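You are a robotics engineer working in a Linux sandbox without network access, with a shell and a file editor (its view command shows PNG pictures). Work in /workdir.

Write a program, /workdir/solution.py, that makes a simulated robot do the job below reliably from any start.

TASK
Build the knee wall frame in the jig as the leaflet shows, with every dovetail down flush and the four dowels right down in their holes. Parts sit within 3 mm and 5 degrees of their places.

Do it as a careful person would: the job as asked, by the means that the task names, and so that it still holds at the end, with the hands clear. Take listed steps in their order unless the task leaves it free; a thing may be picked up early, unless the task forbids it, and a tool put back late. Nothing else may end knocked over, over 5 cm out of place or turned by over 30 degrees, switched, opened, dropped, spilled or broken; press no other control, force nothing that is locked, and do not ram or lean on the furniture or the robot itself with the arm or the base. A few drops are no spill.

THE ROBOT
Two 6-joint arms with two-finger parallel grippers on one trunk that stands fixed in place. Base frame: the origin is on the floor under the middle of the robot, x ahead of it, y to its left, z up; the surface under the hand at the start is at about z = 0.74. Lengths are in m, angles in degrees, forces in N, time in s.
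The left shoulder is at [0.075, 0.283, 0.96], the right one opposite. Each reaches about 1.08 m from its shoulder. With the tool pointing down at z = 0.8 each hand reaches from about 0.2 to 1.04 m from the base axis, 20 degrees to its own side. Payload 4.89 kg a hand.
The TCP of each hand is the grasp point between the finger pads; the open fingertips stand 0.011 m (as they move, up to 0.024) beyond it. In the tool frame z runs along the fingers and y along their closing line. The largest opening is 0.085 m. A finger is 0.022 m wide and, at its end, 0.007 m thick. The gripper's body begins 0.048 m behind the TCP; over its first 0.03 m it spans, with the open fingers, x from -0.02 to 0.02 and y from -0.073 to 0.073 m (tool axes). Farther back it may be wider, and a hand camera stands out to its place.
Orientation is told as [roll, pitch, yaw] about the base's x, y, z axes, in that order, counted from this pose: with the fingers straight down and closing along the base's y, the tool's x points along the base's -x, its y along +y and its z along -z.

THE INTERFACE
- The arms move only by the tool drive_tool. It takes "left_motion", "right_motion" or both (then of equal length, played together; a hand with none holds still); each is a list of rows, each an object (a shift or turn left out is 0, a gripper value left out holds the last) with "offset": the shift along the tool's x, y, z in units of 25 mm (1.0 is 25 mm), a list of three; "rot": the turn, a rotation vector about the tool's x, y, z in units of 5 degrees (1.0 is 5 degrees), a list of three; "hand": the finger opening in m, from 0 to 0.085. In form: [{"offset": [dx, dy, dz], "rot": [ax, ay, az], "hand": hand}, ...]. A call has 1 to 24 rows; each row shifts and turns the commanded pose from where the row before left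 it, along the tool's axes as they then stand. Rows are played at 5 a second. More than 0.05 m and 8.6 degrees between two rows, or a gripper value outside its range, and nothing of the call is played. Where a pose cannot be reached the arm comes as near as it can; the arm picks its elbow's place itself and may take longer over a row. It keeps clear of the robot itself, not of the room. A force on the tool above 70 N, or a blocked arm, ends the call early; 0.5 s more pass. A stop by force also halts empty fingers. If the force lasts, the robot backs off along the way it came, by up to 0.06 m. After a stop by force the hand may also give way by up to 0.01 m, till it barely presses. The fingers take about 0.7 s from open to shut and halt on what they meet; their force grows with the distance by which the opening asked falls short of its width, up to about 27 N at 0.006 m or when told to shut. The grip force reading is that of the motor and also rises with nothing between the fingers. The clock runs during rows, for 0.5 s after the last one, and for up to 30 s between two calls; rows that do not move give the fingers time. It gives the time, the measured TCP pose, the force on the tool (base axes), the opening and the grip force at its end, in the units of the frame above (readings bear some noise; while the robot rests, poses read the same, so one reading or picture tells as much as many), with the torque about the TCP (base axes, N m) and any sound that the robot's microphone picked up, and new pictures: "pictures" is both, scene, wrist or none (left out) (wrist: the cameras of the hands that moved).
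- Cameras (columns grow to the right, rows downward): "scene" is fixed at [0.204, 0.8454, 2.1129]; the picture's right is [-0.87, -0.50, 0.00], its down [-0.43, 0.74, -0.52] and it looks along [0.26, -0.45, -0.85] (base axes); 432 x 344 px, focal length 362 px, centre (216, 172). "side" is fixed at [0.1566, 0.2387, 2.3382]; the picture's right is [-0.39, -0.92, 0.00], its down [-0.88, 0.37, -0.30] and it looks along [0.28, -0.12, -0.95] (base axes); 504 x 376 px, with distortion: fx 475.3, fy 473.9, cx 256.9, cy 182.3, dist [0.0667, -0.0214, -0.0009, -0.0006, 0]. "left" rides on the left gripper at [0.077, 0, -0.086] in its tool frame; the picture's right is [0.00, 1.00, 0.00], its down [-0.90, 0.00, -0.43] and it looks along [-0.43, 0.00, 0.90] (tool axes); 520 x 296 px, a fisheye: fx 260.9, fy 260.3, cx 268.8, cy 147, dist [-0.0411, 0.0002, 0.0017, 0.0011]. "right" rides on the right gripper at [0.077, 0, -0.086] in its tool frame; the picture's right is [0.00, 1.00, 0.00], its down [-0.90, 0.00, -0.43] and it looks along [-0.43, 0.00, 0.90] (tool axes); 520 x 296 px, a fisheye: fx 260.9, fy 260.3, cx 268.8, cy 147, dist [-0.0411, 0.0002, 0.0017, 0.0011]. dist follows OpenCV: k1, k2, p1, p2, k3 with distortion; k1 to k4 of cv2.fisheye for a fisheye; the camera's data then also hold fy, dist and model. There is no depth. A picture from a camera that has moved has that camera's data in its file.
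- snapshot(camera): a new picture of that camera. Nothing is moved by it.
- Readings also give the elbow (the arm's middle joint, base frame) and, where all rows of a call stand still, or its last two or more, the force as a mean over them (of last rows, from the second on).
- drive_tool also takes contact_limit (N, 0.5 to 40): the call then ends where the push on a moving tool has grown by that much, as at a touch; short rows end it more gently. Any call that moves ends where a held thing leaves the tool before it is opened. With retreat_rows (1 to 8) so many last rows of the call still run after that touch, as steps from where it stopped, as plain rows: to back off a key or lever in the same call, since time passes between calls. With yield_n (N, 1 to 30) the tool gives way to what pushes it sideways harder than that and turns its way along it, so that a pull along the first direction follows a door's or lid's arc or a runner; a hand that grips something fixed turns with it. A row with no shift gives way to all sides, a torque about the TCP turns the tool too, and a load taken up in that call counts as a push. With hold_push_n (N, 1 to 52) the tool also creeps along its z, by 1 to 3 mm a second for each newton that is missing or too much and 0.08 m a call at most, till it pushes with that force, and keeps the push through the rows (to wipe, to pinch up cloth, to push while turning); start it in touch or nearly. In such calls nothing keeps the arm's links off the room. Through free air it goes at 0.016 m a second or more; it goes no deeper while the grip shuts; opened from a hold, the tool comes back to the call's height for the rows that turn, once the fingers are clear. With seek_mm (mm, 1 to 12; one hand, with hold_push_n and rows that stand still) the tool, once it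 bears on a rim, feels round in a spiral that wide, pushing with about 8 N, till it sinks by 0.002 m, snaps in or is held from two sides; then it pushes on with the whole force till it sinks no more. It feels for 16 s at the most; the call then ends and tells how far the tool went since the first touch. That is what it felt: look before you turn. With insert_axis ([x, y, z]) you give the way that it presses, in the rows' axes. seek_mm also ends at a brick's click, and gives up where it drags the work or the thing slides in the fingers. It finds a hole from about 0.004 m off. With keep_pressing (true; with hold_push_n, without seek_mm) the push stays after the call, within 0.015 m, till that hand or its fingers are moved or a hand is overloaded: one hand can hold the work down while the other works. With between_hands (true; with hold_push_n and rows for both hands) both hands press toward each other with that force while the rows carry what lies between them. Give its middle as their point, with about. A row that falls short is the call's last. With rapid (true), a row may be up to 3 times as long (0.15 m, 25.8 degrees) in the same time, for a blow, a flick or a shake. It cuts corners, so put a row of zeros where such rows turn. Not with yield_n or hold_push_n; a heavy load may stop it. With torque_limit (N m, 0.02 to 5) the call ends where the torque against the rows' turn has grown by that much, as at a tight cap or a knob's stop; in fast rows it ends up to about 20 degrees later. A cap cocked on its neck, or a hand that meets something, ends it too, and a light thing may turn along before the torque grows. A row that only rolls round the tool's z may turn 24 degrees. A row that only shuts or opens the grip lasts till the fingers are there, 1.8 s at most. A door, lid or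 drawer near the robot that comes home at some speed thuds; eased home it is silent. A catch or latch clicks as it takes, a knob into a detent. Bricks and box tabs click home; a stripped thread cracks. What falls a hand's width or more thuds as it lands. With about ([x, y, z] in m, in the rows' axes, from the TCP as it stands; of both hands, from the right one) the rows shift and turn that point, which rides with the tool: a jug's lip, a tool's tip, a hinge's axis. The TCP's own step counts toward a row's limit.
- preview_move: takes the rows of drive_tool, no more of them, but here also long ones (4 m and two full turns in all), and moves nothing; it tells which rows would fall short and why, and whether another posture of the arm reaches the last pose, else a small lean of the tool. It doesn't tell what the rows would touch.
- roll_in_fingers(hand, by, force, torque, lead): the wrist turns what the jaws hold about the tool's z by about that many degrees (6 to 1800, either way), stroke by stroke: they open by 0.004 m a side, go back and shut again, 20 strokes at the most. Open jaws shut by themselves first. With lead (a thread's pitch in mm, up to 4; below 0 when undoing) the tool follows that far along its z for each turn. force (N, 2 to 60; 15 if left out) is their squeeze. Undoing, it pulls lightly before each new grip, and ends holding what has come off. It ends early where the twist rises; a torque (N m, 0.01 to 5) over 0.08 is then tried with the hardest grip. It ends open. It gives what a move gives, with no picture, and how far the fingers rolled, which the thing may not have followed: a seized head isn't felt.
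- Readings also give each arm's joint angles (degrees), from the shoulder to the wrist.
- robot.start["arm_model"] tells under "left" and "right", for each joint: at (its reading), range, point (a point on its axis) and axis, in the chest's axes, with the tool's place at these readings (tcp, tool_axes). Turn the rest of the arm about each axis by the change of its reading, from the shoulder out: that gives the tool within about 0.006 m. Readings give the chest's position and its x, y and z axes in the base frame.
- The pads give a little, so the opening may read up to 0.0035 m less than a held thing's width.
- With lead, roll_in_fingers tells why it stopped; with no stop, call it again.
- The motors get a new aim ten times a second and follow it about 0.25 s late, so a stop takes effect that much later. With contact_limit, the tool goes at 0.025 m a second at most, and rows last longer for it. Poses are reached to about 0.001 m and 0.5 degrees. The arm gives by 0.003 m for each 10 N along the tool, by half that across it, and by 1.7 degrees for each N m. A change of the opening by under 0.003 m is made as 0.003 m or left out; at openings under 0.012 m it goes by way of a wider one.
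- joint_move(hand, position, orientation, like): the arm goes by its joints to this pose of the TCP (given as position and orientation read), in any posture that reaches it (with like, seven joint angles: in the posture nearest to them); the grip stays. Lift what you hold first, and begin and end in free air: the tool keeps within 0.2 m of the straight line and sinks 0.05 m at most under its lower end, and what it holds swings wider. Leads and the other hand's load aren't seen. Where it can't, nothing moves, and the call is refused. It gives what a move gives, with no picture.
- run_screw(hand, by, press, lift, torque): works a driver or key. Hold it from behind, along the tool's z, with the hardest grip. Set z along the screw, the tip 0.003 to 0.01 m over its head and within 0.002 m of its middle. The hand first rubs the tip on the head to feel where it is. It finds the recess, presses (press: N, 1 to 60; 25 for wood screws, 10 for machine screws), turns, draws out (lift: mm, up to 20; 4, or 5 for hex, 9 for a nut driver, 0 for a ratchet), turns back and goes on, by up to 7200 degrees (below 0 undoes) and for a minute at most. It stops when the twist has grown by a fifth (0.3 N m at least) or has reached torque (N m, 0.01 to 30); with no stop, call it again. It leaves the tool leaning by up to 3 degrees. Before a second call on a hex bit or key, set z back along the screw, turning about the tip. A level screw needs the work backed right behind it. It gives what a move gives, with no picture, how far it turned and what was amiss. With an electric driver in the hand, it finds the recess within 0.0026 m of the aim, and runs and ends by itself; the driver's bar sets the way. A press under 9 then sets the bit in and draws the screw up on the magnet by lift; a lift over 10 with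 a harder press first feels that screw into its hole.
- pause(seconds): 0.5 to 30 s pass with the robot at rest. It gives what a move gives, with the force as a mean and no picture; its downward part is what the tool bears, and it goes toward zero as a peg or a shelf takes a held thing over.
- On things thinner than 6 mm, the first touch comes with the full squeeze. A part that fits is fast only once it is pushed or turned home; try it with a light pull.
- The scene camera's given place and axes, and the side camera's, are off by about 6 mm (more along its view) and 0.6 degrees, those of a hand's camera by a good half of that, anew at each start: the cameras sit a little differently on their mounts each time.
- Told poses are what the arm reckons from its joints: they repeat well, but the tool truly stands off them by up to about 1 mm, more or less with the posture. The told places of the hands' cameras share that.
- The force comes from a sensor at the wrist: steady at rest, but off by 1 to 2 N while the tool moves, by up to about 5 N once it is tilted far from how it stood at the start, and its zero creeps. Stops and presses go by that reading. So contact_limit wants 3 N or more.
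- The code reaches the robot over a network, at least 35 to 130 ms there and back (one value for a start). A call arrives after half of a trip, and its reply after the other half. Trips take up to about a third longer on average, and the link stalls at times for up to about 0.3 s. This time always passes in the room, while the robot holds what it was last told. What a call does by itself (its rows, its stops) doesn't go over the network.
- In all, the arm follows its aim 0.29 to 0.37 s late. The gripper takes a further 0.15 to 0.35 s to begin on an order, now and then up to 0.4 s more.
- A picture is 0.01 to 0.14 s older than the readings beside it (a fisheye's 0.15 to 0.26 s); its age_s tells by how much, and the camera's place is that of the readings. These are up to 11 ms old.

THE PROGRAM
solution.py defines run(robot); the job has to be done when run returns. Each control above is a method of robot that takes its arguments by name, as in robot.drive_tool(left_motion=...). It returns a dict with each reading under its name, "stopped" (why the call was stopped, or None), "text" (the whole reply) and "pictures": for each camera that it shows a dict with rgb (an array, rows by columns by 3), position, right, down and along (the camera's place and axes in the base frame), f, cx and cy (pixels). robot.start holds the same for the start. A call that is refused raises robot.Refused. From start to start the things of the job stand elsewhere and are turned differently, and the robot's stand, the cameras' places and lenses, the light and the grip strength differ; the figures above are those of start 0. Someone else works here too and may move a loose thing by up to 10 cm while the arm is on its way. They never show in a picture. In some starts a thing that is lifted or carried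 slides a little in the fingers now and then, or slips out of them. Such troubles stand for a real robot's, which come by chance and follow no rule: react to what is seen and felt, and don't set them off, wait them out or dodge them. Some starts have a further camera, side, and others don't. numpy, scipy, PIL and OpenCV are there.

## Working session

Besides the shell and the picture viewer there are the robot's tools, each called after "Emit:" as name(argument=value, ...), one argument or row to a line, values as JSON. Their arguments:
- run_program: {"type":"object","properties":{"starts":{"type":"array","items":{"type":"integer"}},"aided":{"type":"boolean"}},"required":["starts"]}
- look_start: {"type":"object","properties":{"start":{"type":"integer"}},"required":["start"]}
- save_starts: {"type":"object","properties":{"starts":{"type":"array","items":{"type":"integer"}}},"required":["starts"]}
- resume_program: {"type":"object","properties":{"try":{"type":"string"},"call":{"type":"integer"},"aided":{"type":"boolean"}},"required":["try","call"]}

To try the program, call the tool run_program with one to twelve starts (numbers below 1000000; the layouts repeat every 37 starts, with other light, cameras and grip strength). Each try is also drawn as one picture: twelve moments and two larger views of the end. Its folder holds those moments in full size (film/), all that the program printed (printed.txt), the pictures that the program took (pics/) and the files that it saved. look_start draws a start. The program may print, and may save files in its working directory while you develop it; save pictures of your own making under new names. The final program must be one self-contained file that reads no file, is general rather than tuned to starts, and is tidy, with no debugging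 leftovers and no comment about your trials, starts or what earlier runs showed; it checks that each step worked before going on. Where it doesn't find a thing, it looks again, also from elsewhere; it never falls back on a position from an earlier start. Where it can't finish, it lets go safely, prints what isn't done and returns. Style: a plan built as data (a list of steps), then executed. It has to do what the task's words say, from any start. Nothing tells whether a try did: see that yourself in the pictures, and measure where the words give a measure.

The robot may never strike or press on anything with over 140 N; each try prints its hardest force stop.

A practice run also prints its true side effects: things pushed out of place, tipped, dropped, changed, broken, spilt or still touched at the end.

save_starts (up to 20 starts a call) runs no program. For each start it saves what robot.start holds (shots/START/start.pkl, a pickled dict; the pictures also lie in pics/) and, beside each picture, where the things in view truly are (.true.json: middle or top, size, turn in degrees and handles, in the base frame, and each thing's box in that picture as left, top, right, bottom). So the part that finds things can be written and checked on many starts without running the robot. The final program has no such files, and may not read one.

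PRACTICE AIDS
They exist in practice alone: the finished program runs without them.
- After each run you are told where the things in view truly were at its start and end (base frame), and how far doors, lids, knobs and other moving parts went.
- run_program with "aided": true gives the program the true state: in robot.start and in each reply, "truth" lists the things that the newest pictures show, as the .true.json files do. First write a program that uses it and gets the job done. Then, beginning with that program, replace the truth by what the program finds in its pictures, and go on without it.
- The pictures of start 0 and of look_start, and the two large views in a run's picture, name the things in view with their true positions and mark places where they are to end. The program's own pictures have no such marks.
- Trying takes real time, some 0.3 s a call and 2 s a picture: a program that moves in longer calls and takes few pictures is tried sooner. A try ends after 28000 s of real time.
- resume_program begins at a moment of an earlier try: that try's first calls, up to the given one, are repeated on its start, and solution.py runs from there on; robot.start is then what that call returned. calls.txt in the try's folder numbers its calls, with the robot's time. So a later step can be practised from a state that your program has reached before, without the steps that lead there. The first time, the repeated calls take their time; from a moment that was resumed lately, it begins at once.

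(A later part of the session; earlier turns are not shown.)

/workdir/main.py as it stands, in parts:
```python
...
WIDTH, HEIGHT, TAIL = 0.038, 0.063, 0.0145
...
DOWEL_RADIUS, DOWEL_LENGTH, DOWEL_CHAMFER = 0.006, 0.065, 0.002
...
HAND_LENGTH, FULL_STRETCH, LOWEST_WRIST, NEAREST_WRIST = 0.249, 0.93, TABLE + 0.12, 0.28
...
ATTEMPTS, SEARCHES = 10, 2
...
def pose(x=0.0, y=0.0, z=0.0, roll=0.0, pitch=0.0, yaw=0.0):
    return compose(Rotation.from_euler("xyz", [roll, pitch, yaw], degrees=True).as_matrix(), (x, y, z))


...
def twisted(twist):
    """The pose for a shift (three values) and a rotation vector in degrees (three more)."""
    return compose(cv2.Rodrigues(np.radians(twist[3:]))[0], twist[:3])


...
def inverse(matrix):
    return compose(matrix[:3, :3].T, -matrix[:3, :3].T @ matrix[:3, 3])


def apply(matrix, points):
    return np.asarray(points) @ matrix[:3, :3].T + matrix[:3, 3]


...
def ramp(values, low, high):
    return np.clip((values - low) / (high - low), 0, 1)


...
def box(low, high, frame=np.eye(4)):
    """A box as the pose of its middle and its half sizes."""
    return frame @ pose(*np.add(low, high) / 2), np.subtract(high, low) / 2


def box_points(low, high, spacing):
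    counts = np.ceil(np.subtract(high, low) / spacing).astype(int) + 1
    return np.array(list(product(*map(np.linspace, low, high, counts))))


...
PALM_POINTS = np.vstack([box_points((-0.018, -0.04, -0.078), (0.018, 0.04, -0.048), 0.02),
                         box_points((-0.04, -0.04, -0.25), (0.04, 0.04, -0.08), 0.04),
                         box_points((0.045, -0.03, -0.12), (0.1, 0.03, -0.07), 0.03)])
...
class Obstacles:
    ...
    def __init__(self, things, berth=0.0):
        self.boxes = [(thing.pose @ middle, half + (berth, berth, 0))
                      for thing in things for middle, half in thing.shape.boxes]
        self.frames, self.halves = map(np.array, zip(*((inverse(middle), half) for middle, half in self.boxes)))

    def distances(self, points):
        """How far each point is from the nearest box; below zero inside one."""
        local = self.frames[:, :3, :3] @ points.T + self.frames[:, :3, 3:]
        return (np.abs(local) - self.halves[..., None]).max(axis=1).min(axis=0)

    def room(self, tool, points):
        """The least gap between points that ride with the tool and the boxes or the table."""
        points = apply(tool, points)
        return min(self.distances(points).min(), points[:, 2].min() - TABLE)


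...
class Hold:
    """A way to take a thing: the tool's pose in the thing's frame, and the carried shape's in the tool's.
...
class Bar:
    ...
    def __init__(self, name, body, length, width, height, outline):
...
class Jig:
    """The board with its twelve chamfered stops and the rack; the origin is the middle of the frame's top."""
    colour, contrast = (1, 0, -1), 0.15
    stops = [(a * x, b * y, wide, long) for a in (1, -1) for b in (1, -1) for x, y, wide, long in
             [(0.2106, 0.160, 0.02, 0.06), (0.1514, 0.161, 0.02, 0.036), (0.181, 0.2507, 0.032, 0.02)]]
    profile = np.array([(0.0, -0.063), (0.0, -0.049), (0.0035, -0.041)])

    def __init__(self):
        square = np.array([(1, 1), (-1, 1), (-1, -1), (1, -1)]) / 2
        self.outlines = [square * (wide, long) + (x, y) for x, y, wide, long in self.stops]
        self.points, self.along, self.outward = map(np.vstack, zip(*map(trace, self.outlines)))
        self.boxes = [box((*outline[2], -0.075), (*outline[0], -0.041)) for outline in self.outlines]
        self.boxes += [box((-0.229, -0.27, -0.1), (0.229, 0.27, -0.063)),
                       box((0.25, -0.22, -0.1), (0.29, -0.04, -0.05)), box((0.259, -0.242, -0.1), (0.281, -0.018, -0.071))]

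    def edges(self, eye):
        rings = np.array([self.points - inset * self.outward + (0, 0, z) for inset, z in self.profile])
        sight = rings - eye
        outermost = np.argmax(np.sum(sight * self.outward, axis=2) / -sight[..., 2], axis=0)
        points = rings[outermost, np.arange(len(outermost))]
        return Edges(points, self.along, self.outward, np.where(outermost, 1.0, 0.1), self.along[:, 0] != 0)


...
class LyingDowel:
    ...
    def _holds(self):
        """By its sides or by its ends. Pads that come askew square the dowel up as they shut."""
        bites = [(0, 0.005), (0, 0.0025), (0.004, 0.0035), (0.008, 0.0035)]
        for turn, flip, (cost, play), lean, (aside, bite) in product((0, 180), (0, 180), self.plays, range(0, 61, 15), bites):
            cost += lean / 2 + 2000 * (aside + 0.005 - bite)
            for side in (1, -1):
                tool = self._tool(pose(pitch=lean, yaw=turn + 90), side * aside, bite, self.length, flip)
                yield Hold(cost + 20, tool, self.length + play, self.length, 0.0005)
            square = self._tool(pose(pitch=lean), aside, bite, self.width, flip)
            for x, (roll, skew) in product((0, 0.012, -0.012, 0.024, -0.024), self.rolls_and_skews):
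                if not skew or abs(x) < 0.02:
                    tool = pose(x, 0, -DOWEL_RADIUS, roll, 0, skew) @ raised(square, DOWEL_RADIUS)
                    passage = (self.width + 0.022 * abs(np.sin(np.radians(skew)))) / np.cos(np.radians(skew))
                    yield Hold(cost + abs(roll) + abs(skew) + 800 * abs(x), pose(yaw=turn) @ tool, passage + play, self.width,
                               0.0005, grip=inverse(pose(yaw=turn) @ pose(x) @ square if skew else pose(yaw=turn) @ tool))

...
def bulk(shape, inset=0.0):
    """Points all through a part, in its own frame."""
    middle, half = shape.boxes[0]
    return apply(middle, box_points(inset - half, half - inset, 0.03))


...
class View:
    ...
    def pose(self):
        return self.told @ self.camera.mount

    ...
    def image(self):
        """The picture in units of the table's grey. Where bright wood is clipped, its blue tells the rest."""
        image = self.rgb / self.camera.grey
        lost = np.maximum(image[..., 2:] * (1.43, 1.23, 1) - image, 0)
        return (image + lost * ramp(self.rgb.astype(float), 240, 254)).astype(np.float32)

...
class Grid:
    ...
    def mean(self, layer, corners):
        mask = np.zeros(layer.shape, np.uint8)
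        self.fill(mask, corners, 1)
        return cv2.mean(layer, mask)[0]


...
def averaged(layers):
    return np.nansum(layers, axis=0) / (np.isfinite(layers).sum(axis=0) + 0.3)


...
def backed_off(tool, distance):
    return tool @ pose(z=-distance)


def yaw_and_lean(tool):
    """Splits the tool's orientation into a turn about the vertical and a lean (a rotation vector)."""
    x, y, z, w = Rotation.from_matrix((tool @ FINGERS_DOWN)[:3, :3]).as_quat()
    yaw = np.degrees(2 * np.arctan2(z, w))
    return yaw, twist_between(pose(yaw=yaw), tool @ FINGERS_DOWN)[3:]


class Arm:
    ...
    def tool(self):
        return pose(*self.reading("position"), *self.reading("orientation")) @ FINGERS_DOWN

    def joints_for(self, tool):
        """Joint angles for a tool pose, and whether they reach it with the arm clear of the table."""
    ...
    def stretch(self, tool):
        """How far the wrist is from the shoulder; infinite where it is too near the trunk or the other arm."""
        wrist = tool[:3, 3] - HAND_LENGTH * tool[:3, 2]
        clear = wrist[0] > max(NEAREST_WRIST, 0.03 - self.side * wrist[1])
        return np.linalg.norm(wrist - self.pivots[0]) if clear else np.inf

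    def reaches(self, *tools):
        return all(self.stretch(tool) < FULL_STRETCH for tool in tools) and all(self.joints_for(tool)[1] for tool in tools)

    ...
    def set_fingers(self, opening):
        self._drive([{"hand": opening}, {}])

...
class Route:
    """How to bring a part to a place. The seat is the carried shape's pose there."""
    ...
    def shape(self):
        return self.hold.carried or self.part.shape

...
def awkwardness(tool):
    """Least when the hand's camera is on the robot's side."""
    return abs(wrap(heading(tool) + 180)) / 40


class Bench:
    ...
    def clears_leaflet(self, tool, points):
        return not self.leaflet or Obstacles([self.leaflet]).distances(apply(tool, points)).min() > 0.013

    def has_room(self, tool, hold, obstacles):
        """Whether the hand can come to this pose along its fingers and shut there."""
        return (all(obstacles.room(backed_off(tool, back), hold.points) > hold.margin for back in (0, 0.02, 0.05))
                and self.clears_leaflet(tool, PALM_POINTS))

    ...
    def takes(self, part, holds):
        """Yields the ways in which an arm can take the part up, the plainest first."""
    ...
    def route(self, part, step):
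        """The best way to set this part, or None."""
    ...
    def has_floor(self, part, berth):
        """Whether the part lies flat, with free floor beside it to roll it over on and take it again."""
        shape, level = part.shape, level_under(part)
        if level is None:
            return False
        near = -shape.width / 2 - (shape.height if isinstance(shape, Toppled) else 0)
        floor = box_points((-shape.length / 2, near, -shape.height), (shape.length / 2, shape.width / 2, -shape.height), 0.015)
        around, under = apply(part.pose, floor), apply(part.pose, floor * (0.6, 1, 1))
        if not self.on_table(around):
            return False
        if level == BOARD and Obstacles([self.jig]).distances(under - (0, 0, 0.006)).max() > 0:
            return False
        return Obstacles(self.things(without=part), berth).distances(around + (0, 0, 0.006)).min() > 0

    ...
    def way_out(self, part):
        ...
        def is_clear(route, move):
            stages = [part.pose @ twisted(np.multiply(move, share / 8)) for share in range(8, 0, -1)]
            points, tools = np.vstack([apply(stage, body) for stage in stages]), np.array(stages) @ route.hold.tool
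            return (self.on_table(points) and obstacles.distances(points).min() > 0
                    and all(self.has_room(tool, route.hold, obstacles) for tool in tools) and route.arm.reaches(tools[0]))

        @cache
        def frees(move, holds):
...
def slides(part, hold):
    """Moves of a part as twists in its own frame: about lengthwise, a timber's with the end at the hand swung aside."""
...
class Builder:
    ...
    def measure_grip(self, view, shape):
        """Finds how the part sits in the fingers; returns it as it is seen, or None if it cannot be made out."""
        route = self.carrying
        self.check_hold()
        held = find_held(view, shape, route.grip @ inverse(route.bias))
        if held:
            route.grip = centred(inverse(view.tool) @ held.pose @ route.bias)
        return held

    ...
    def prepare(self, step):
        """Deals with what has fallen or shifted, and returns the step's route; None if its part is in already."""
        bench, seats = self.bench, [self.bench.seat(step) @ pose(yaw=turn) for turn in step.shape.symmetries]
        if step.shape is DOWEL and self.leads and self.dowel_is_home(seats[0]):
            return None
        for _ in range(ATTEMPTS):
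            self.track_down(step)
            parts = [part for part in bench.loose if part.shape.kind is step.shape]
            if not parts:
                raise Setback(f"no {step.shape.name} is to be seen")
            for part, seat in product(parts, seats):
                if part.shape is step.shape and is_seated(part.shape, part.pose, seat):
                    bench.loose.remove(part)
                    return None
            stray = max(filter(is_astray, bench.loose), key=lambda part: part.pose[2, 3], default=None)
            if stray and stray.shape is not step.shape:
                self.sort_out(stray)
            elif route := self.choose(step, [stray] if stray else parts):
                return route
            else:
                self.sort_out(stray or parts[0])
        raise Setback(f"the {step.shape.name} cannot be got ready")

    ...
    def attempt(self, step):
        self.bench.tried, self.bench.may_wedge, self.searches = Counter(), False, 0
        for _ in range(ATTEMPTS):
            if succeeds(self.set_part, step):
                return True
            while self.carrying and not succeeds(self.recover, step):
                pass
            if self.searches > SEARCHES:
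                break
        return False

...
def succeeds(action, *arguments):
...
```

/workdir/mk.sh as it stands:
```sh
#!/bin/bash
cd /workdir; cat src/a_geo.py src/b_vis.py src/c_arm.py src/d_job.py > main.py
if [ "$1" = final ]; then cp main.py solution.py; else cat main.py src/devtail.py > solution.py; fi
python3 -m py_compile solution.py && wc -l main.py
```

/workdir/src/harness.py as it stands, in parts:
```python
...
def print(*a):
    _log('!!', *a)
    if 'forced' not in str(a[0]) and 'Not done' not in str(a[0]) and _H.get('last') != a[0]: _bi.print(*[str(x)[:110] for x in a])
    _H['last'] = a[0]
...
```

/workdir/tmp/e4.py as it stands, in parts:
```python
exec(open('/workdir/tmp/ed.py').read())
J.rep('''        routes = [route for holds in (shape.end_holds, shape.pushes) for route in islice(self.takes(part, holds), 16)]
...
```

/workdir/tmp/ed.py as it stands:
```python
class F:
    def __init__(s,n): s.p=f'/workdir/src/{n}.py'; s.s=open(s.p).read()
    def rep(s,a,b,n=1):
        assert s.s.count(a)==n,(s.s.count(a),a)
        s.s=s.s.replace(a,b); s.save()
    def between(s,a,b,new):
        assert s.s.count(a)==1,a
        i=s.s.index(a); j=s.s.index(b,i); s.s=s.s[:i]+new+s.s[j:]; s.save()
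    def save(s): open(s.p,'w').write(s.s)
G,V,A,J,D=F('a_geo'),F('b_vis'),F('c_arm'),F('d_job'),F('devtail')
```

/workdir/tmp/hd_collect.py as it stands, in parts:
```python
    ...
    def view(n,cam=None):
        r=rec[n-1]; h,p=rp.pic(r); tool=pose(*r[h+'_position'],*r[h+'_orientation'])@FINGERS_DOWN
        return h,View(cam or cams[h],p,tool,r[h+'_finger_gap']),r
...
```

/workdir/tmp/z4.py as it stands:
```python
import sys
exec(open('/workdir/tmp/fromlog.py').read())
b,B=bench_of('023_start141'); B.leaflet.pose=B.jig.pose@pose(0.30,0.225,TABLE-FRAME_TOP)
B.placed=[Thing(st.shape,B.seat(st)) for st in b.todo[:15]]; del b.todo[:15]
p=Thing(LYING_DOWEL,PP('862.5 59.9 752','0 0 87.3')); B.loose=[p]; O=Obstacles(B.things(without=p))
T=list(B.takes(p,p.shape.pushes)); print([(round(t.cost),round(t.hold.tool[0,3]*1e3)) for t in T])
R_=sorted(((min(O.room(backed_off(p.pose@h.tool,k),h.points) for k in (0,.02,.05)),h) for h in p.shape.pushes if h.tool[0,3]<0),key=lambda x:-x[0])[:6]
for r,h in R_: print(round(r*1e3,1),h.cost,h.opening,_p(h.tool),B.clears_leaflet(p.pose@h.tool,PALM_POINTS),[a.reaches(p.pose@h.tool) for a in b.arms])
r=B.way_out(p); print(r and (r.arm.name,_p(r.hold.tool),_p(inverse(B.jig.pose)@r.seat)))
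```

View /workdir/tmp/m.png

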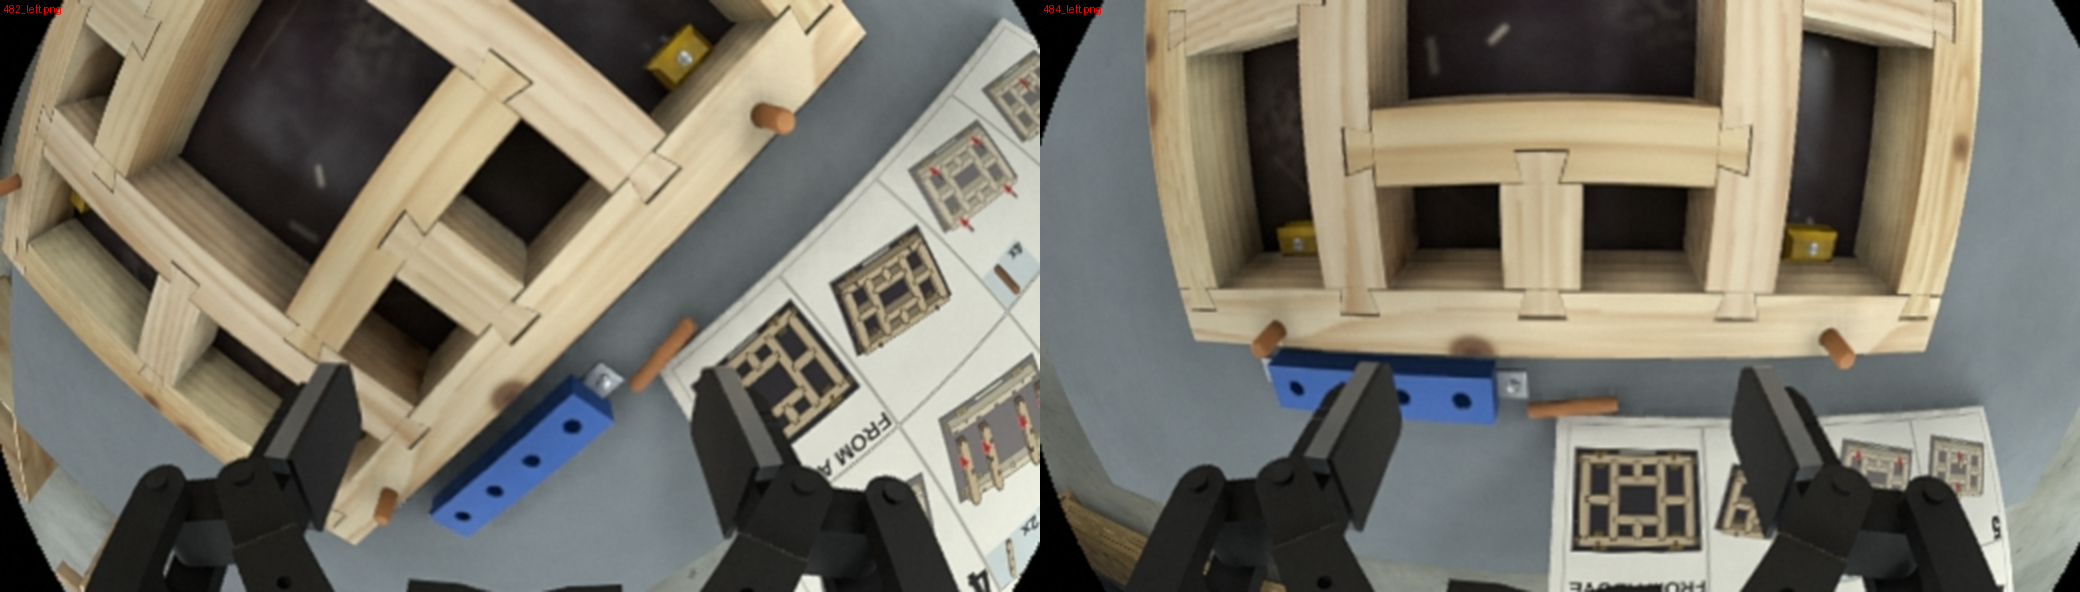

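```bash
cd /workdir; sed -n '1,11p;208,545p' src/b_vis.py
```

```text
# ---------------------------------------------------------------- pictures

@dataclass(eq=False)
class Camera:
    """What is learnt about a hand camera: the error of its mount and the colour it gives the table."""
    mount: np.ndarray
    grey: np.ndarray


    return raised(hole.pose, DOWEL_LENGTH - HOLE_DEPTH) if min(hole.support) > 0.6 else seat


# ---------------------------------------------------------------- searching the table

class Grid:
    """A level raster over the table: rows run along y, columns along x."""

    def __init__(self, middle, half_size, cell=0.002):
        self.cell, self.corner = cell, np.subtract(middle, half_size)
        self.xy = np.dstack(np.meshgrid(*(np.arange(0, 2 * half, cell) for half in half_size))) + self.corner

    def at(self, z):
        return np.dstack([self.xy, np.full(self.xy.shape[:2], z)]).astype(np.float32)

    def fill(self, layer, corners, value):
        cv2.fillPoly(layer, [np.round((corners[:, :2] - self.corner) / self.cell).astype(np.int32)], value)

    def mean(self, layer, corners):
        mask = np.zeros(layer.shape, np.uint8)
        self.fill(mask, corners, 1)
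        return cv2.mean(layer, mask)[0]


def woodiness(colour):
    return ramp(colour[..., 0] - 0.4 * colour[..., 2], 0.7, 1.05)


def yellowness(colour):
    return ramp((colour[..., 1] - colour[..., 2]) / (colour[..., 1] + 0.2), 0.3, 0.45)


def orangeness(colour):
    return ramp((colour[..., 0] - colour[..., 1]) / (colour[..., 0] + 0.4), 0.15, 0.22)


def evidence(views, points, quality):
    """A colour quality at a grid of points, one layer for each view; not a number where unseen."""
    return np.array([np.where(seen, quality(colour), np.nan) for colour, seen in
                     (view.look_at(points) for view in views)], np.float32)


def agreed(layers):
    """What the views that see a point agree on, but for one in many: only a surface at that very point passes."""
    ranked = np.sort(layers, axis=0)
    return np.nan_to_num(np.where(np.isfinite(layers).sum(axis=0) > 4, ranked[1], ranked[0]))


def averaged(layers):
    return np.nansum(layers, axis=0) / (np.isfinite(layers).sum(axis=0) + 0.3)


def find_jig(views):
    grid = Grid((0.65, 0), (0.5, 0.7), 0.004)
    yellow = averaged(evidence(views, grid.at(BOARD + 0.018), yellowness)).astype(np.float32)
    stencil, best = Grid((0, 0), (0.362, 0.362), grid.cell), (0.4, None)
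    for yaw in range(-44, 45, 2):
        kernel = np.zeros(stencil.xy.shape[:2], np.float32)
        for outline in JIG.outlines:
            stencil.fill(kernel, apply(pose(yaw=yaw), np.pad(outline, ((0, 0), (0, 1)))), 1)
        _, score, _, (column, row) = cv2.minMaxLoc(cv2.filter2D(yellow, -1, kernel / kernel.sum()))
        if score > best[0]:
            best = score, Thing(JIG, pose(*grid.xy[row, column], FRAME_TOP, yaw=yaw))
    return best[1]


def find_leaflet(views, jig):
    """Looks for the leaflet in the strip of table behind the jig."""
    places = product(np.arange(0.24, 0.44, 0.008), np.arange(-0.1, 0.45, 0.008), range(-12, 13, 3))
    poses = [jig.pose @ pose(x, y, TABLE - FRAME_TOP, yaw=yaw) for x, y, yaw in places]
    leaflet = Thing(LEAFLET, poses[0])
    scan(views, leaflet, poses, 0.006)
    fit(views, [leaflet])
    return leaflet


def bar_scores(layer, cell, length, width):
    """For each cell, how well a bar along x with its middle there explains the layer."""
    def band(long, wide, dx=0.0, dy=0.0):
        size = tuple(2 * round(side / cell / 2 - 0.5) + 1 for side in (long, wide))
        return np.roll(cv2.blur(layer, size), (round(dy / cell), round(dx / cell)), axis=(0, 1))

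    inside = np.minimum(*(band(length / 2 - 0.015, width - 0.01, k * (length / 4 - 0.008)) for k in (1, -1)))
    tips = sum(band(0.01, 0.014, k * (length / 2 - 0.008)) - band(0.01, 0.014, k * (length / 2 + 0.007))
               for k in (1, -1))
    sides = sum(band(length - 0.03, 0.006, 0, k * (width / 2 + 0.005)) for k in (1, -1))
    return 0.6 * inside + 0.2 * tips - 0.35 * sides


def find_bars(grid, layer, length, width=WIDTH):
    """Yields (score, x, y, yaw) of the best places for a bar of this size, the best first."""
    rows, columns = np.nonzero(cv2.erode(layer, np.ones((7, 7))) > 0.5)
    if not len(rows):
        return []
    found = []
    for yaw in np.arange(0, 180, np.clip(0.8 / length, 1.5, 6)):
        turn = cv2.getRotationMatrix2D((0, 0), yaw, 1)
        cells = np.c_[columns, rows] @ turn[:, :2].T
        turn[:, 2] = 40 - cells.min(axis=0)
        size = np.ptp(cells, axis=0).astype(int) + 80
        scores = bar_scores(cv2.warpAffine(layer, turn, tuple(size)), grid.cell, length, width)
        peaks = np.argwhere((scores > 0.5) & (scores == cv2.dilate(scores, np.ones((15, 15)))))
        places = (peaks[:, ::-1] - turn[:, 2]) @ turn[:, :2] * grid.cell + grid.corner
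        found += [(scores[tuple(peak)], *place, yaw) for peak, place in zip(peaks, places)]
    return sorted(found, reverse=True)


def socket_pattern(views, thing):
    """How much darker the places of the thing's sockets are than those where it should have none."""
    places = list(product({x for x, _ in thing.shape.sockets} | {0}, (1, -1)))
    if thing.shape is END_STUD:
        places += product((-0.088, 0.088), (1, -1))
    patch = np.array(list(product((-0.004, 0, 0.004), (0.009, 0.012), (0,))))
    points = np.array([apply(thing.pose, patch * (1, side, 1) + (x, 0, 0)) for x, side in places], np.float32)
    light = averaged(evidence(views, points, lambda colour: colour[..., 0]))
    light, cut = light.mean(axis=1), np.array([place in thing.shape.sockets for place in places])
    if not cut.any():
        return 1.0
    return float(np.mean(light[~cut]) + np.min(light[~cut])) / 2 - np.mean(light[cut])


def find_timbers(views, grid, wanted, known):
    """Timbers of the wanted shapes that stand upright on the table."""
    top, timbers = TABLE + HEIGHT, []
    layer = agreed(evidence(views, grid.at(top), woodiness))
    for thing in known:
        grid.fill(layer, footprint(thing, 0.004), 0)
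    for length in sorted({shape.length for shape in wanted}, reverse=True):
        shapes = [shape for shape in dict.fromkeys(wanted) if shape.length == length]
        missing = sum(shape.length == length for shape in wanted)
        for _, x, y, yaw in find_bars(grid, layer, length):
            options = [Thing(shape, pose(x, y, top, yaw=yaw + turn)) for shape in shapes for turn in (0, 180)]
            if not missing or grid.mean(layer, footprint(options[0], -0.012)) < 0.6:
                continue
            timber = max(options, key=lambda option: socket_pattern(views, option))
            fit(views, [timber])
            if min(timber.support) > 0.7:
                grid.fill(layer, footprint(timber, 0.004), 0)
                timbers.append(timber)
                missing -= 1
    return timbers


def find_racked_dowels(views, grid, known):
    """Dowels that stand in the rack: thin orange things that all views see at one spot."""
    layer = np.mean([averaged(evidence(views, grid.at(RACKED_DOWEL_TOP - depth), orangeness))
                     for depth in (0.008, 0.018, 0.028)], axis=0).astype(np.float32)
    for thing in known:
        grid.fill(layer, footprint(thing, 0.008), 0)
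    spots = cv2.blur(layer, (3, 3)) - cv2.blur(layer, (17, 17))
    dowels = []
    for row, column in np.argwhere((spots > 0.45) & (spots == cv2.dilate(spots, np.ones((13, 13))))):
        dowel = Thing(RACKED_DOWEL, pose(*grid.xy[row, column], RACKED_DOWEL_TOP), (0.005, 0.005) + (1e-5,) * 4)
        fit(views, [dowel], (3, 2, 2))
        if dowel.support[0] > 0.65:
            dowels.append(dowel)
    return dowels


# ---------------------------------------------------------------- searching for what has fallen

def relief(views, grid):
    """Points on wooden surfaces, each at the height at which the views agree best on the grain."""
    def features(view):
        image = view.image
        light = np.log(image.mean(axis=2) + 0.1)
        grain = cv2.GaussianBlur(light, (0, 0), 0.7) - cv2.GaussianBlur(light, (0, 0), 3)
        grain /= np.sqrt(cv2.GaussianBlur(grain ** 2, (0, 0), 3) + 1e-4)
        wood = ramp((image[..., 0] - image[..., 2]) / (image[..., 0] + 0.1), 0.08, 0.16) * ramp(image[..., 0], 0.45, 0.7)
        return np.dstack([grain, wood, light, view.clear]).astype(np.float32)

    images, heights, scores = [features(view) for view in views], np.arange(TABLE + 0.02, TABLE + 0.17, 0.002), []
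    for z in heights:
        pixels = [view.project(apply(inverse(view.pose).astype(np.float32), grid.at(z))) for view in views]
        samples = np.array([cv2.remap(image, where, None, cv2.INTER_LINEAR) for image, where in zip(images, pixels)])
        grain, wood, light, clear = np.moveaxis(samples, -1, 0)
        seen = (clear > 0.99).astype(np.float32)
        count, own = seen.sum(axis=0), (seen * grain ** 2).sum(axis=0)
        pairs = np.maximum(count - 1, 1)
        alike = cv2.blur(((seen * grain).sum(axis=0) ** 2 - own) / pairs, (7, 7)) / (cv2.blur(own, (7, 7)) + 0.3)
        spread = np.sqrt((seen * (light - (seen * light).sum(axis=0) / (pairs + 1)) ** 2).sum(axis=0) / pairs)
        scores.append((alike - cv2.blur(spread, (3, 3))) * ((seen * (1 - wood)).sum(axis=0) < 0.7) * (count >= 3))
    return np.dstack([grid.xy, heights[np.argmax(scores, axis=0)]]), np.max(scores, axis=0) > 0.4


def main_plane(points):
    """The pose of the plane, facing up, on which most of the points lie, and those points in it."""
    triples = points[np.random.default_rng(0).integers(len(points), size=(300, 3))]
    normals = unit(np.cross(triples[:, 1] - triples[:, 0], triples[:, 2] - triples[:, 0]))
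    close = np.abs(normals @ points.T - np.sum(normals * triples[:, 0], axis=1)[:, None]) < 0.002
    near = close[np.argmax(close.sum(axis=1) * (np.abs(normals[:, 2]) > 0.6))]
    for _ in range(3):
        middle = points[near].mean(axis=0)
        along, _, normal = np.linalg.svd(points[near] - middle, full_matrices=False)[2]
        near = np.abs((points - middle) @ normal) < 0.0025
    normal = normal * np.sign(normal[2])
    plane = compose(np.c_[along, np.cross(normal, along), normal], middle)
    return plane, apply(inverse(plane), points[near])


def cover_with(points, shapes, cell):
    """For each shape, the poses in the points' plane at which its upper face covers them best."""
    placings = []
    turns = np.arange(-4, 4.1, 1) if np.ptp(points[:, 0]) > 0.17 else np.arange(0, 180, 3)
    for shape in shapes:
        size = tuple(2 * round(side / cell / 2 - 0.5) + 1 for side in shape.face)
        options = []
        for turn in turns:
            cells = apply(pose(yaw=-turn), points)[:, :2] / cell
            corner = cells.min(axis=0) - size
            layer = np.zeros((np.ptp(cells, axis=0) + 2 * np.array(size)).astype(int)[::-1], np.float32)
            np.add.at(layer, tuple(np.round(cells - corner).astype(int).T[::-1]), 1)
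            inside = cv2.GaussianBlur(cv2.boxFilter(layer, -1, size, normalize=False), (0, 0), 1.5)
            _, count, _, place = cv2.minMaxLoc(inside)
            options.append((count / (np.prod(size) + len(points) - count), turn, *(place + corner) * cell))
        best = max(options)
        across = [option for option in options if abs(wrap(2 * (option[1] - best[1]))) > 120]
        placings += [(score, shape, pose(yaw=turn) @ pose(x, y)) for score, turn, x, y in [best, max(across or [best])]]
    return placings


def top_side_pattern(views, thing):
    """For a timber on its side: how much more its +y side than its -y side looks like its top."""
    timber, scores = thing.shape.kind, []
    for side in (1, -1):
        if timber.tails:
            patch = product((-1, 1), (0.007, 0.01), (0.016, 0.021, 0.026))
            points = [[(end * (timber.body / 2 + x), side * y, -0.008) for end, x, y in patch]]
            scores.append(agreed(evidence(views, apply(thing.pose, points).astype(np.float32), woodiness)).mean())
            continue
        facing = [view for view in views if side * apply(inverse(thing.pose), view.pose[:3, 3])[1] > 0.07]
        rows = [(side * HEIGHT / 2, -0.008), (side * HEIGHT / 2, -0.03), (side * 0.02, 0)]
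        points = [[(x + dx, y, z) for (x, _), dx in product(timber.sockets[1:4], (-0.025, 0, 0.025))] for y, z in rows]
        light = averaged(evidence(facing or views, apply(thing.pose, points).astype(np.float32), lambda c: c[..., 0]))
        light = light.reshape(3, -1, 3)
        scores.append(np.max(np.mean(1 - light[..., 1] / (light[..., ::2].mean(axis=2) + 0.05), axis=1)))
    return scores[0] - scores[1]


def identify(views, plane, placings, obstacles):
    """Of the timbers that could lie at these places, the one that the edges bear out best."""
    best, found = max(score for score, _, _ in placings), []
    for score, shape, place in placings:
        if score < max((0.5 if isinstance(shape, Solid) else 0.8) * best, 0.25):
            continue
        for turn in (0, 180):
            poses = shape.poses_under(plane @ place @ pose(yaw=turn))
            thing = Thing(shape, poses[len(poses) // 2], ANY_WAY)
            scan(views, thing, poses, 0.002)
            fit(views, [thing], (5, 4, 3, 2, 2))
            if isinstance(shape, Timber):
                pattern = 0.1 + 0.2 * np.clip(socket_pattern(views, thing), -0.5, 0.5) * bool(shape.sockets)
            else:
                pattern = 0.2 * top_side_pattern(views, thing) if shape is shape.kind.on_side else 0
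            core = bulk(shape, 0.003) * (shape.body / shape.length, 1, 1)
            if min(thing.support) > 0.45 and obstacles.room(thing.pose, core) > -0.011:
                sunk = max(0, TABLE - apply(thing.pose, core)[:, 2].min())
                found.append((np.sum(thing.support) + score + pattern - 50 * sunk, thing))
    return max(found, key=lambda entry: entry[0])[1] if found else None


def find_strays(views, grid, wanted, known):
    """Timbers of the wanted shapes that lie any way, and the middles of wood that could not be made out."""
    points, sure = relief(views, grid)
    sure[sure] = Obstacles(known).distances(points[sure]) > 0.004
    strays, unknown, wanted = [], [], list(wanted)
    while wanted:
        solid = cv2.morphologyEx(sure.astype(np.uint8), cv2.MORPH_OPEN, np.ones((3, 3)))
        _, labels = cv2.connectedComponents(cv2.dilate(solid, np.ones((5, 5))))
        sizes = np.bincount(labels[solid > 0], minlength=1)
        if sizes.max() < 200:
            break
        heap = (labels == sizes.argmax()) & (solid > 0)
        plane, face = main_plane(points[heap])
        shapes = [shape for timber in dict.fromkeys(wanted) for shape in timber.guises]
        stray = identify(views, plane, cover_with(face, shapes, grid.cell), Obstacles(known + strays))
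        if stray:
            sure[sure] = Obstacles([stray]).distances(points[sure]) > 0.006
            wanted.remove(stray.shape.kind)
            strays.append(stray)
        if not stray or sure[heap].mean() > 0.8:
            sure &= ~heap
            unknown.append(plane[:3, 3])
    return strays, unknown


def levelled(views, thing, held=False):
    """The thing laid exactly flat, if the pictures bear out that it lies on the table or the board."""
    level = level_under(thing, 0.009)
    if level is None:
        return thing
    flat = Thing(thing.shape, pose(*thing.pose[:2, 3], level + thing.shape.height, yaw=heading(thing.pose)))
    fit(views, [flat], (4, 3, 2, 2), held=held)
    return flat if level_under(thing) or np.mean(flat.support) > np.mean(thing.support) - 0.05 else thing


def open_views(views, thing, obstacles):
    """The views in which nothing stands in front of the thing."""
    def hidden_share(eye):
        edges = thing.shape.edges(apply(inverse(thing.pose), eye))
        return hidden_by(obstacles.boxes, eye, apply(thing.pose, edges.points)).mean()

    return [view for view in views if hidden_share(view.pose[:3, 3]) < 0.2]


def orange_clouds(views, grid, obstacles):
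    """Clouds of points that look orange in all views that can see them, the largest first."""
    points = np.array([grid.at(z) for z in np.arange(TABLE, FRAME_TOP + DOWEL_LENGTH, grid.cell)])
    layers = np.stack([evidence(views, level, orangeness) for level in points], axis=1)
    orange = np.nansum(layers, axis=0) > 1.5
    layers, likely = layers[:, orange], points[orange]
    layers[np.array([hidden_by(obstacles.boxes, view.pose[:3, 3], likely) for view in views])] = np.nan
    orange[orange] = (averaged(layers) > 0.7) & (np.nansum(layers, axis=0) > 1.5) & (obstacles.distances(likely) > 0.002)
    labels, _ = ndimage.label(orange)
    sizes = np.bincount(labels[orange])
    return [points[labels == label] for label in np.argsort(-sizes)[:5] if sizes[label] > 60]


def find_fallen_dowels(views, grid, known):
    """Dowels that lie, lean or stand anywhere."""
    obstacles, dowels = Obstacles(known), []
    for cloud in orange_clouds(views, grid, obstacles):
        middle = cloud.mean(axis=0)
        axis = np.linalg.svd(cloud - middle, full_matrices=False)[2][0]
        x, y, z = axis * np.sign(axis[2] + 1e-9)
        start = pose(*middle, pitch=-np.degrees(np.arcsin(z)), yaw=np.degrees(np.arctan2(y, x))) @ pose(z=DOWEL_RADIUS)
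        dowel = Thing(LYING_DOWEL, start, (0.005, 0.003, 0.005, 0.01, 8, 5))
        seen_from = open_views(views, dowel, obstacles)
        if len(seen_from) < 2:
            continue
        shifts = product(np.arange(-0.02, 0.021, 0.002), np.arange(-0.015, 0.01, 0.003), range(-15, 16, 5))
        scan(seen_from, dowel, [start @ pose(x, 0, z, pitch=pitch) for x, z, pitch in shifts], 0.002)
        fit(seen_from, [dowel], (4, 3, 2, 2))
        is_new = all(np.linalg.norm((other.pose - dowel.pose)[:3, 3]) > 0.01 for other in dowels)
        if is_new and min(dowel.support) > 0.35 and np.mean(dowel.support) > 0.57:
            upright = dowel.pose[2, 0] > 0.9
            dowels.append(Thing(DOWEL, dowel.pose @ LYING_DOWEL.standing) if upright else levelled(seen_from, dowel))
    return dowels
```

```bash
cd /workdir; ./mk.sh; awk 'length>120' main.py | wc -l; awk '{print length}' main.py | sort -n | tail -1; python3 - <<'E'
import re,ast
s=open('/workdir/main.py').read(); t=ast.parse(s)
names=set()
for n in ast.walk(t):
    if isinstance(n,(ast.FunctionDef,ast.ClassDef)): names.add(n.name)
    if isinstance(n,ast.Name) and isinstance(n.ctx,ast.Store): names.add(n.id)
    if isinstance(n,ast.Attribute) and isinstance(n.ctx,ast.Store): names.add(n.attr)
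    if isinstance(n,ast.alias): names.add(n.name)
print([n for n in names if len(re.findall(r'\b'+n+r'\b',s))<2])
for f in ast.walk(t):
    if isinstance(f,ast.FunctionDef):
        st={n.id for n in ast.walk(f) if isinstance(n,ast.Name) and isinstance(n.ctx,ast.Store)}|{a.arg for a in f.args.args}
        ld={n.id for n in ast.walk(f) if isinstance(n,ast.Name) and isinstance(n.ctx,ast.Load)}
        u=st-ld-{'_','self'}
        if u: print(f.name,u)
E
```

```text
2025 main.py
17
130
['numpy', '__post_init__', '__str__']
yaw_and_lean {'y', 'x'}
edges {'eye'}
edges {'eye'}
```

```bash
cd /workdir; for f in src/[a-d]_*.py; do awk -v f=$f 'length>120{print f":"NR": "$0}' $f; done
```

```text
src/a_geo.py:240:                 holds += [Hold(cost, turned @ pose(roll=roll), self.width + play, self.width, margin, grip=inverse(turned))
src/a_geo.py:278:         quarter = [((end, side, 0), knee, x, y), (knee, foot, x, y), (foot, foot * (x + z), x, -z), (foot, foot * (y + z), y, -z)]
src/a_geo.py:313:             half = [(foot, -face), (end, 0.018 - face), (end, face - 0.04), (end + TAIL, face - 0.037), (end + TAIL, face)]
src/a_geo.py:316:         super().__init__(timber.name, timber.body, timber.length, width, height, half + [(-x, y) for x, y in half[::-1]])
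src/a_geo.py:338:                        box((0.25, -0.22, -0.1), (0.29, -0.04, -0.05)), box((0.259, -0.242, -0.1), (0.281, -0.018, -0.071))]
src/a_geo.py:374:         graze, heights = np.arccos(DOWEL_RADIUS / max(off_axis, DOWEL_RADIUS)), -np.arange(0.004, self.exposed - 0.003, 0.002)
src/a_geo.py:416:         for turn, flip, (cost, play), lean, (aside, bite) in product((0, 180), (0, 180), self.plays, range(0, 61, 15), bites):
src/a_geo.py:426:                     yield Hold(cost + abs(roll) + abs(skew) + 800 * abs(x), pose(yaw=turn) @ tool, passage + play, self.width,
src/a_geo.py:427:                                0.0005, grip=inverse(pose(yaw=turn) @ pose(x) @ square if skew else pose(yaw=turn) @ tool))
src/b_vis.py:196:         shifts = np.array([pose(x, 0, z) for x, z in product(np.arange(-play, play, 0.002), np.arange(-0.03, 0.02, 0.002))])
src/b_vis.py:376:         wood = ramp((image[..., 0] - image[..., 2]) / (image[..., 0] + 0.1), 0.08, 0.16) * ramp(image[..., 0], 0.45, 0.7)
src/b_vis.py:520:     orange[orange] = (averaged(layers) > 0.7) & (np.nansum(layers, axis=0) > 1.5) & (obstacles.distances(likely) > 0.002)
src/c_arm.py:72:         return all(self.stretch(tool) < FULL_STRETCH for tool in tools) and all(self.joints_for(tool)[1] for tool in tools)
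src/d_job.py:89:                 routes.append(Route(hold.cost + self.tried[arm, hold] + 20 * stretch + awkwardness(grasp), arm, part, hold))
src/d_job.py:151:         floor = box_points((-shape.length / 2, near, -shape.height), (shape.length / 2, shape.width / 2, -shape.height), 0.015)
src/d_job.py:228:                     and all(self.has_room(tool, route.hold, obstacles) for tool in tools) and route.arm.reaches(tools[0]))
src/d_job.py:260:         ways = [(pull, side * swing) for pull in (0, 0.04, 0.08, 0.16) for swing in (0.03, 0.055, 0) for side in (1, -1)]
```

```bash
cd /workdir; cat > tmp/e5.py <<'E'
exec(open('/workdir/tmp/ed.py').read())
G.rep('''                holds += [Hold(cost, turned @ pose(roll=roll), self.width + play, self.width, margin, grip=inverse(turned))
                          for turned in (tool, pose(yaw=180) @ tool)]
''','''                holds += [Hold(cost, turned @ pose(roll=roll), self.width + play, self.width, margin,
                               grip=inverse(turned)) for turned in (tool, pose(yaw=180) @ tool)]
''')
G.rep('''(knee, foot, x, y), (foot, foot * (x + z), x, -z), (foot''','''(knee, foot, x, y),
                   (foot, foot * (x + z), x, -z), (foot''')
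G.rep('''(end, face - 0.04), (end + TAIL, face - 0.037)''','''(end, face - 0.04),
                    (end + TAIL, face - 0.037)''')
G.rep('''        super().__init__(timber.name, timber.body, timber.length, width, height, half + [(-x, y) for x, y in half[::-1]])
''','''        outline = half + [(-x, y) for x, y in half[::-1]]
        super().__init__(timber.name, timber.body, timber.length, width, height, outline)
''')
G.rep('''        self.boxes += [box((-0.229, -0.27, -0.1), (0.229, 0.27, -0.063)),
                       box((0.25, -0.22, -0.1), (0.29, -0.04, -0.05)), box((0.259, -0.242, -0.1), (0.281, -0.018, -0.071))]
''','''        self.boxes += [self.board, self.rack, self.rack_tabs]
''')
G.rep('''    profile = np.array([(0.0, -0.063), (0.0, -0.049), (0.0035, -0.041)])
''','''    profile = np.array([(0.0, -0.063), (0.0, -0.049), (0.0035, -0.041)])
    board = box((-0.229, -0.27, -0.1), (0.229, 0.27, -0.063))
    rack = box((0.25, -0.22, -0.1), (0.29, -0.04, -0.05))
    rack_tabs = box((0.259, -0.242, -0.1), (0.281, -0.018, -0.071))
''')
G.rep('''        graze, heights = np.arccos(DOWEL_RADIUS / max(off_axis, DOWEL_RADIUS)), -np.arange(0.004, self.exposed - 0.003, 0.002)
''','''        graze = np.arccos(DOWEL_RADIUS / max(off_axis, DOWEL_RADIUS))
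        heights = -np.arange(0.004, self.exposed - 0.003, 0.002)
''')
G.rep('''        bites = [(0, 0.005), (0, 0.0025), (0.004, 0.0035), (0.008, 0.0035)]
        for turn, flip, (cost, play), lean, (aside, bite) in product((0, 180), (0, 180), self.plays, range(0, 61, 15), bites):
''','''        leans, bites = range(0, 61, 15), [(0, 0.005), (0, 0.0025), (0.004, 0.0035), (0.008, 0.0035)]
        for turn, flip, (cost, play), lean, (aside, bite) in product((0, 180), (0, 180), self.plays, leans, bites):
''')
G.rep('''                    yield Hold(cost + abs(roll) + abs(skew) + 800 * abs(x), pose(yaw=turn) @ tool, passage + play, self.width,
                               0.0005, grip=inverse(pose(yaw=turn) @ pose(x) @ square if skew else pose(yaw=turn) @ tool))
''','''                    grip = inverse(pose(yaw=turn) @ (pose(x) @ square if skew else tool))
                    yield Hold(cost + abs(roll) + abs(skew) + 800 * abs(x), pose(yaw=turn) @ tool,
                               passage + play, self.width, 0.0005, grip=grip)
''')
G.rep('''    x, y, z, w = Rotation.from_matrix''','''    _, _, z, w = Rotation.from_matrix''') if 'x, y, z, w = Rotation.from_matrix' in G.s else A.rep('''    x, y, z, w = Rotation.from_matrix''','''    _, _, z, w = Rotation.from_matrix''')
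V.rep('''        shifts = np.array([pose(x, 0, z) for x, z in product(np.arange(-play, play, 0.002), np.arange(-0.03, 0.02, 0.002))])
''','''        shifts = [pose(x, 0, z) for x, z in product(np.arange(-play, play, 0.002), np.arange(-0.03, 0.02, 0.002))]
''')
V.rep('''        image = view.image
        light = np.log(image.mean(axis=2) + 0.1)
''','''        red, blue = view.image[..., 0], view.image[..., 2]
        light = np.log(view.image.mean(axis=2) + 0.1)
''')
V.rep('''ramp((image[..., 0] - image[..., 2]) / (image[..., 0] + 0.1), 0.08, 0.16) * ramp(image[..., 0], 0.45, 0.7)''','''ramp((red - blue) / (red + 0.1), 0.08, 0.16) * ramp(red, 0.45, 0.7)''')
V.rep('''    orange[orange] = (averaged(layers) > 0.7) & (np.nansum(layers, axis=0) > 1.5) & (obstacles.distances(likely) > 0.002)
''','''    in_the_open = obstacles.distances(likely) > 0.002
    orange[orange] = (averaged(layers) > 0.7) & (np.nansum(layers, axis=0) > 1.5) & in_the_open
''')
A.rep('''        return all(self.stretch(tool) < FULL_STRETCH for tool in tools) and all(self.joints_for(tool)[1] for tool in tools)
''','''        return (all(self.stretch(tool) < FULL_STRETCH for tool in tools)
                and all(self.joints_for(tool)[1] for tool in tools))
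''')
J.rep('''                routes.append(Route(hold.cost + self.tried[arm, hold] + 20 * stretch + awkwardness(grasp), arm, part, hold))
''','''                cost = hold.cost + self.tried[arm, hold] + 20 * stretch + awkwardness(grasp)
                routes.append(Route(cost, arm, part, hold))
''')
J.rep('''        near = -shape.width / 2 - (shape.height if isinstance(shape, Toppled) else 0)
        floor = box_points((-shape.length / 2, near, -shape.height), (shape.length / 2, shape.width / 2, -shape.height), 0.015)
''','''        end, side, beside = shape.length / 2, shape.width / 2, shape.height if isinstance(shape, Toppled) else 0
        floor = box_points((-end, -side - beside, -shape.height), (end, side, -shape.height), 0.015)
''')
J.rep('''obstacles.distances(points).min() > 0
                    and all(self.has_room(tool, route.hold, obstacles) for tool in tools) and route.arm.reaches(tools[0]))
''','''obstacles.distances(points).min() > 0
                    and all(self.has_room(tool, route.hold, obstacles) for tool in tools)
                    and route.arm.reaches(tools[0]))
''')
J.rep('''        ways = [(pull, side * swing) for pull in (0, 0.04, 0.08, 0.16) for swing in (0.03, 0.055, 0) for side in (1, -1)]
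''','''        ways = [(pull, side * swing) for pull, swing, side in product((0, 0.04, 0.08, 0.16), (0.03, 0.055, 0), (1, -1))]
''')
J.rep('''            while self.carrying and not succeeds(self.recover, step):
                pass
''','''            for _ in range(ATTEMPTS):
                if not self.carrying or succeeds(self.recover, step):
                    break
''')
J.rep('''        route = self.carrying
        if not route:
            return
        route.arm.set_fingers(0)
''','''        route = self.carrying
        route.arm.set_fingers(0)
''')
E
python3 tmp/e5.py; ./mk.sh; awk 'length>120' main.py; cd tmp; python3 hd_eval.py held | tail -1; cat > z6.py <<'E'
exec(open('/workdir/tmp/z4.py').read().split('T=list')[0])
for t in [t for t in B.takes(p,p.shape.pushes) if t.hold.tool[0,3]<0]:
    for mv in slides(p,t.hold)[:28:3]:
        st=[p.pose@twisted(np.multiply(mv,s/8)) for s in range(8,0,-1)]; tools=np.array(st)@t.hold.tool
        print(np.round(mv[:2],3),[round(1e3*min(O.room(backed_off(x,k),t.hold.points) for k in (0,.02,.05)),1) for x in tools[::2]],B.clears_leaflet(tools[0],PALM_POINTS),t.arm.reaches(tools[0]),round(O.distances(np.vstack([apply(s,bulk(p.shape,0.004)) for s in st])).min()*1e3,1))
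    break
E
python3 z6.py
```

```text
2035 main.py
275 [1.2 2.  4.  5.4]
[0.025 0.   ] [np.float64(1.3), np.float64(1.3), np.float64(1.3), np.float64(1.3)] True False 5.5
[0.05 0.  ] [np.float64(-2.8), np.float64(1.3), np.float64(1.3), np.float64(1.3)] False False 5.7
[0.12 0.  ] [np.float64(-44.9), np.float64(-40.0), np.float64(-12.8), np.float64(1.3)] False False 6.1
[0.16 0.  ] [np.float64(-48.3), np.float64(-44.9), np.float64(-32.6), np.float64(1.3)] False False 6.3
[0.25 0.  ] [np.float64(-52.3), np.float64(-49.5), np.float64(-45.7), np.float64(-15.3)] False False 6.8
[ 0.025 -0.001] [np.float64(1.3), np.float64(1.3), np.float64(1.3), np.float64(1.3)] True False 5.6
[0.08  0.002] [np.float64(-32.6), np.float64(-12.9), np.float64(1.3), np.float64(1.3)] False False 5.5
[ 0.12  -0.004] [np.float64(-47.9), np.float64(-40.9), np.float64(-12.7), np.float64(1.3)] False False 6.5
[0.2   0.006] [np.float64(-44.4), np.float64(-43.6), np.float64(-38.5), np.float64(-2.9)] False False 5.8
[ 0.25  -0.008] [np.float64(-59.3), np.float64(-54.8), np.float64(-49.3), np.float64(-15.2)] False False 7.8
```

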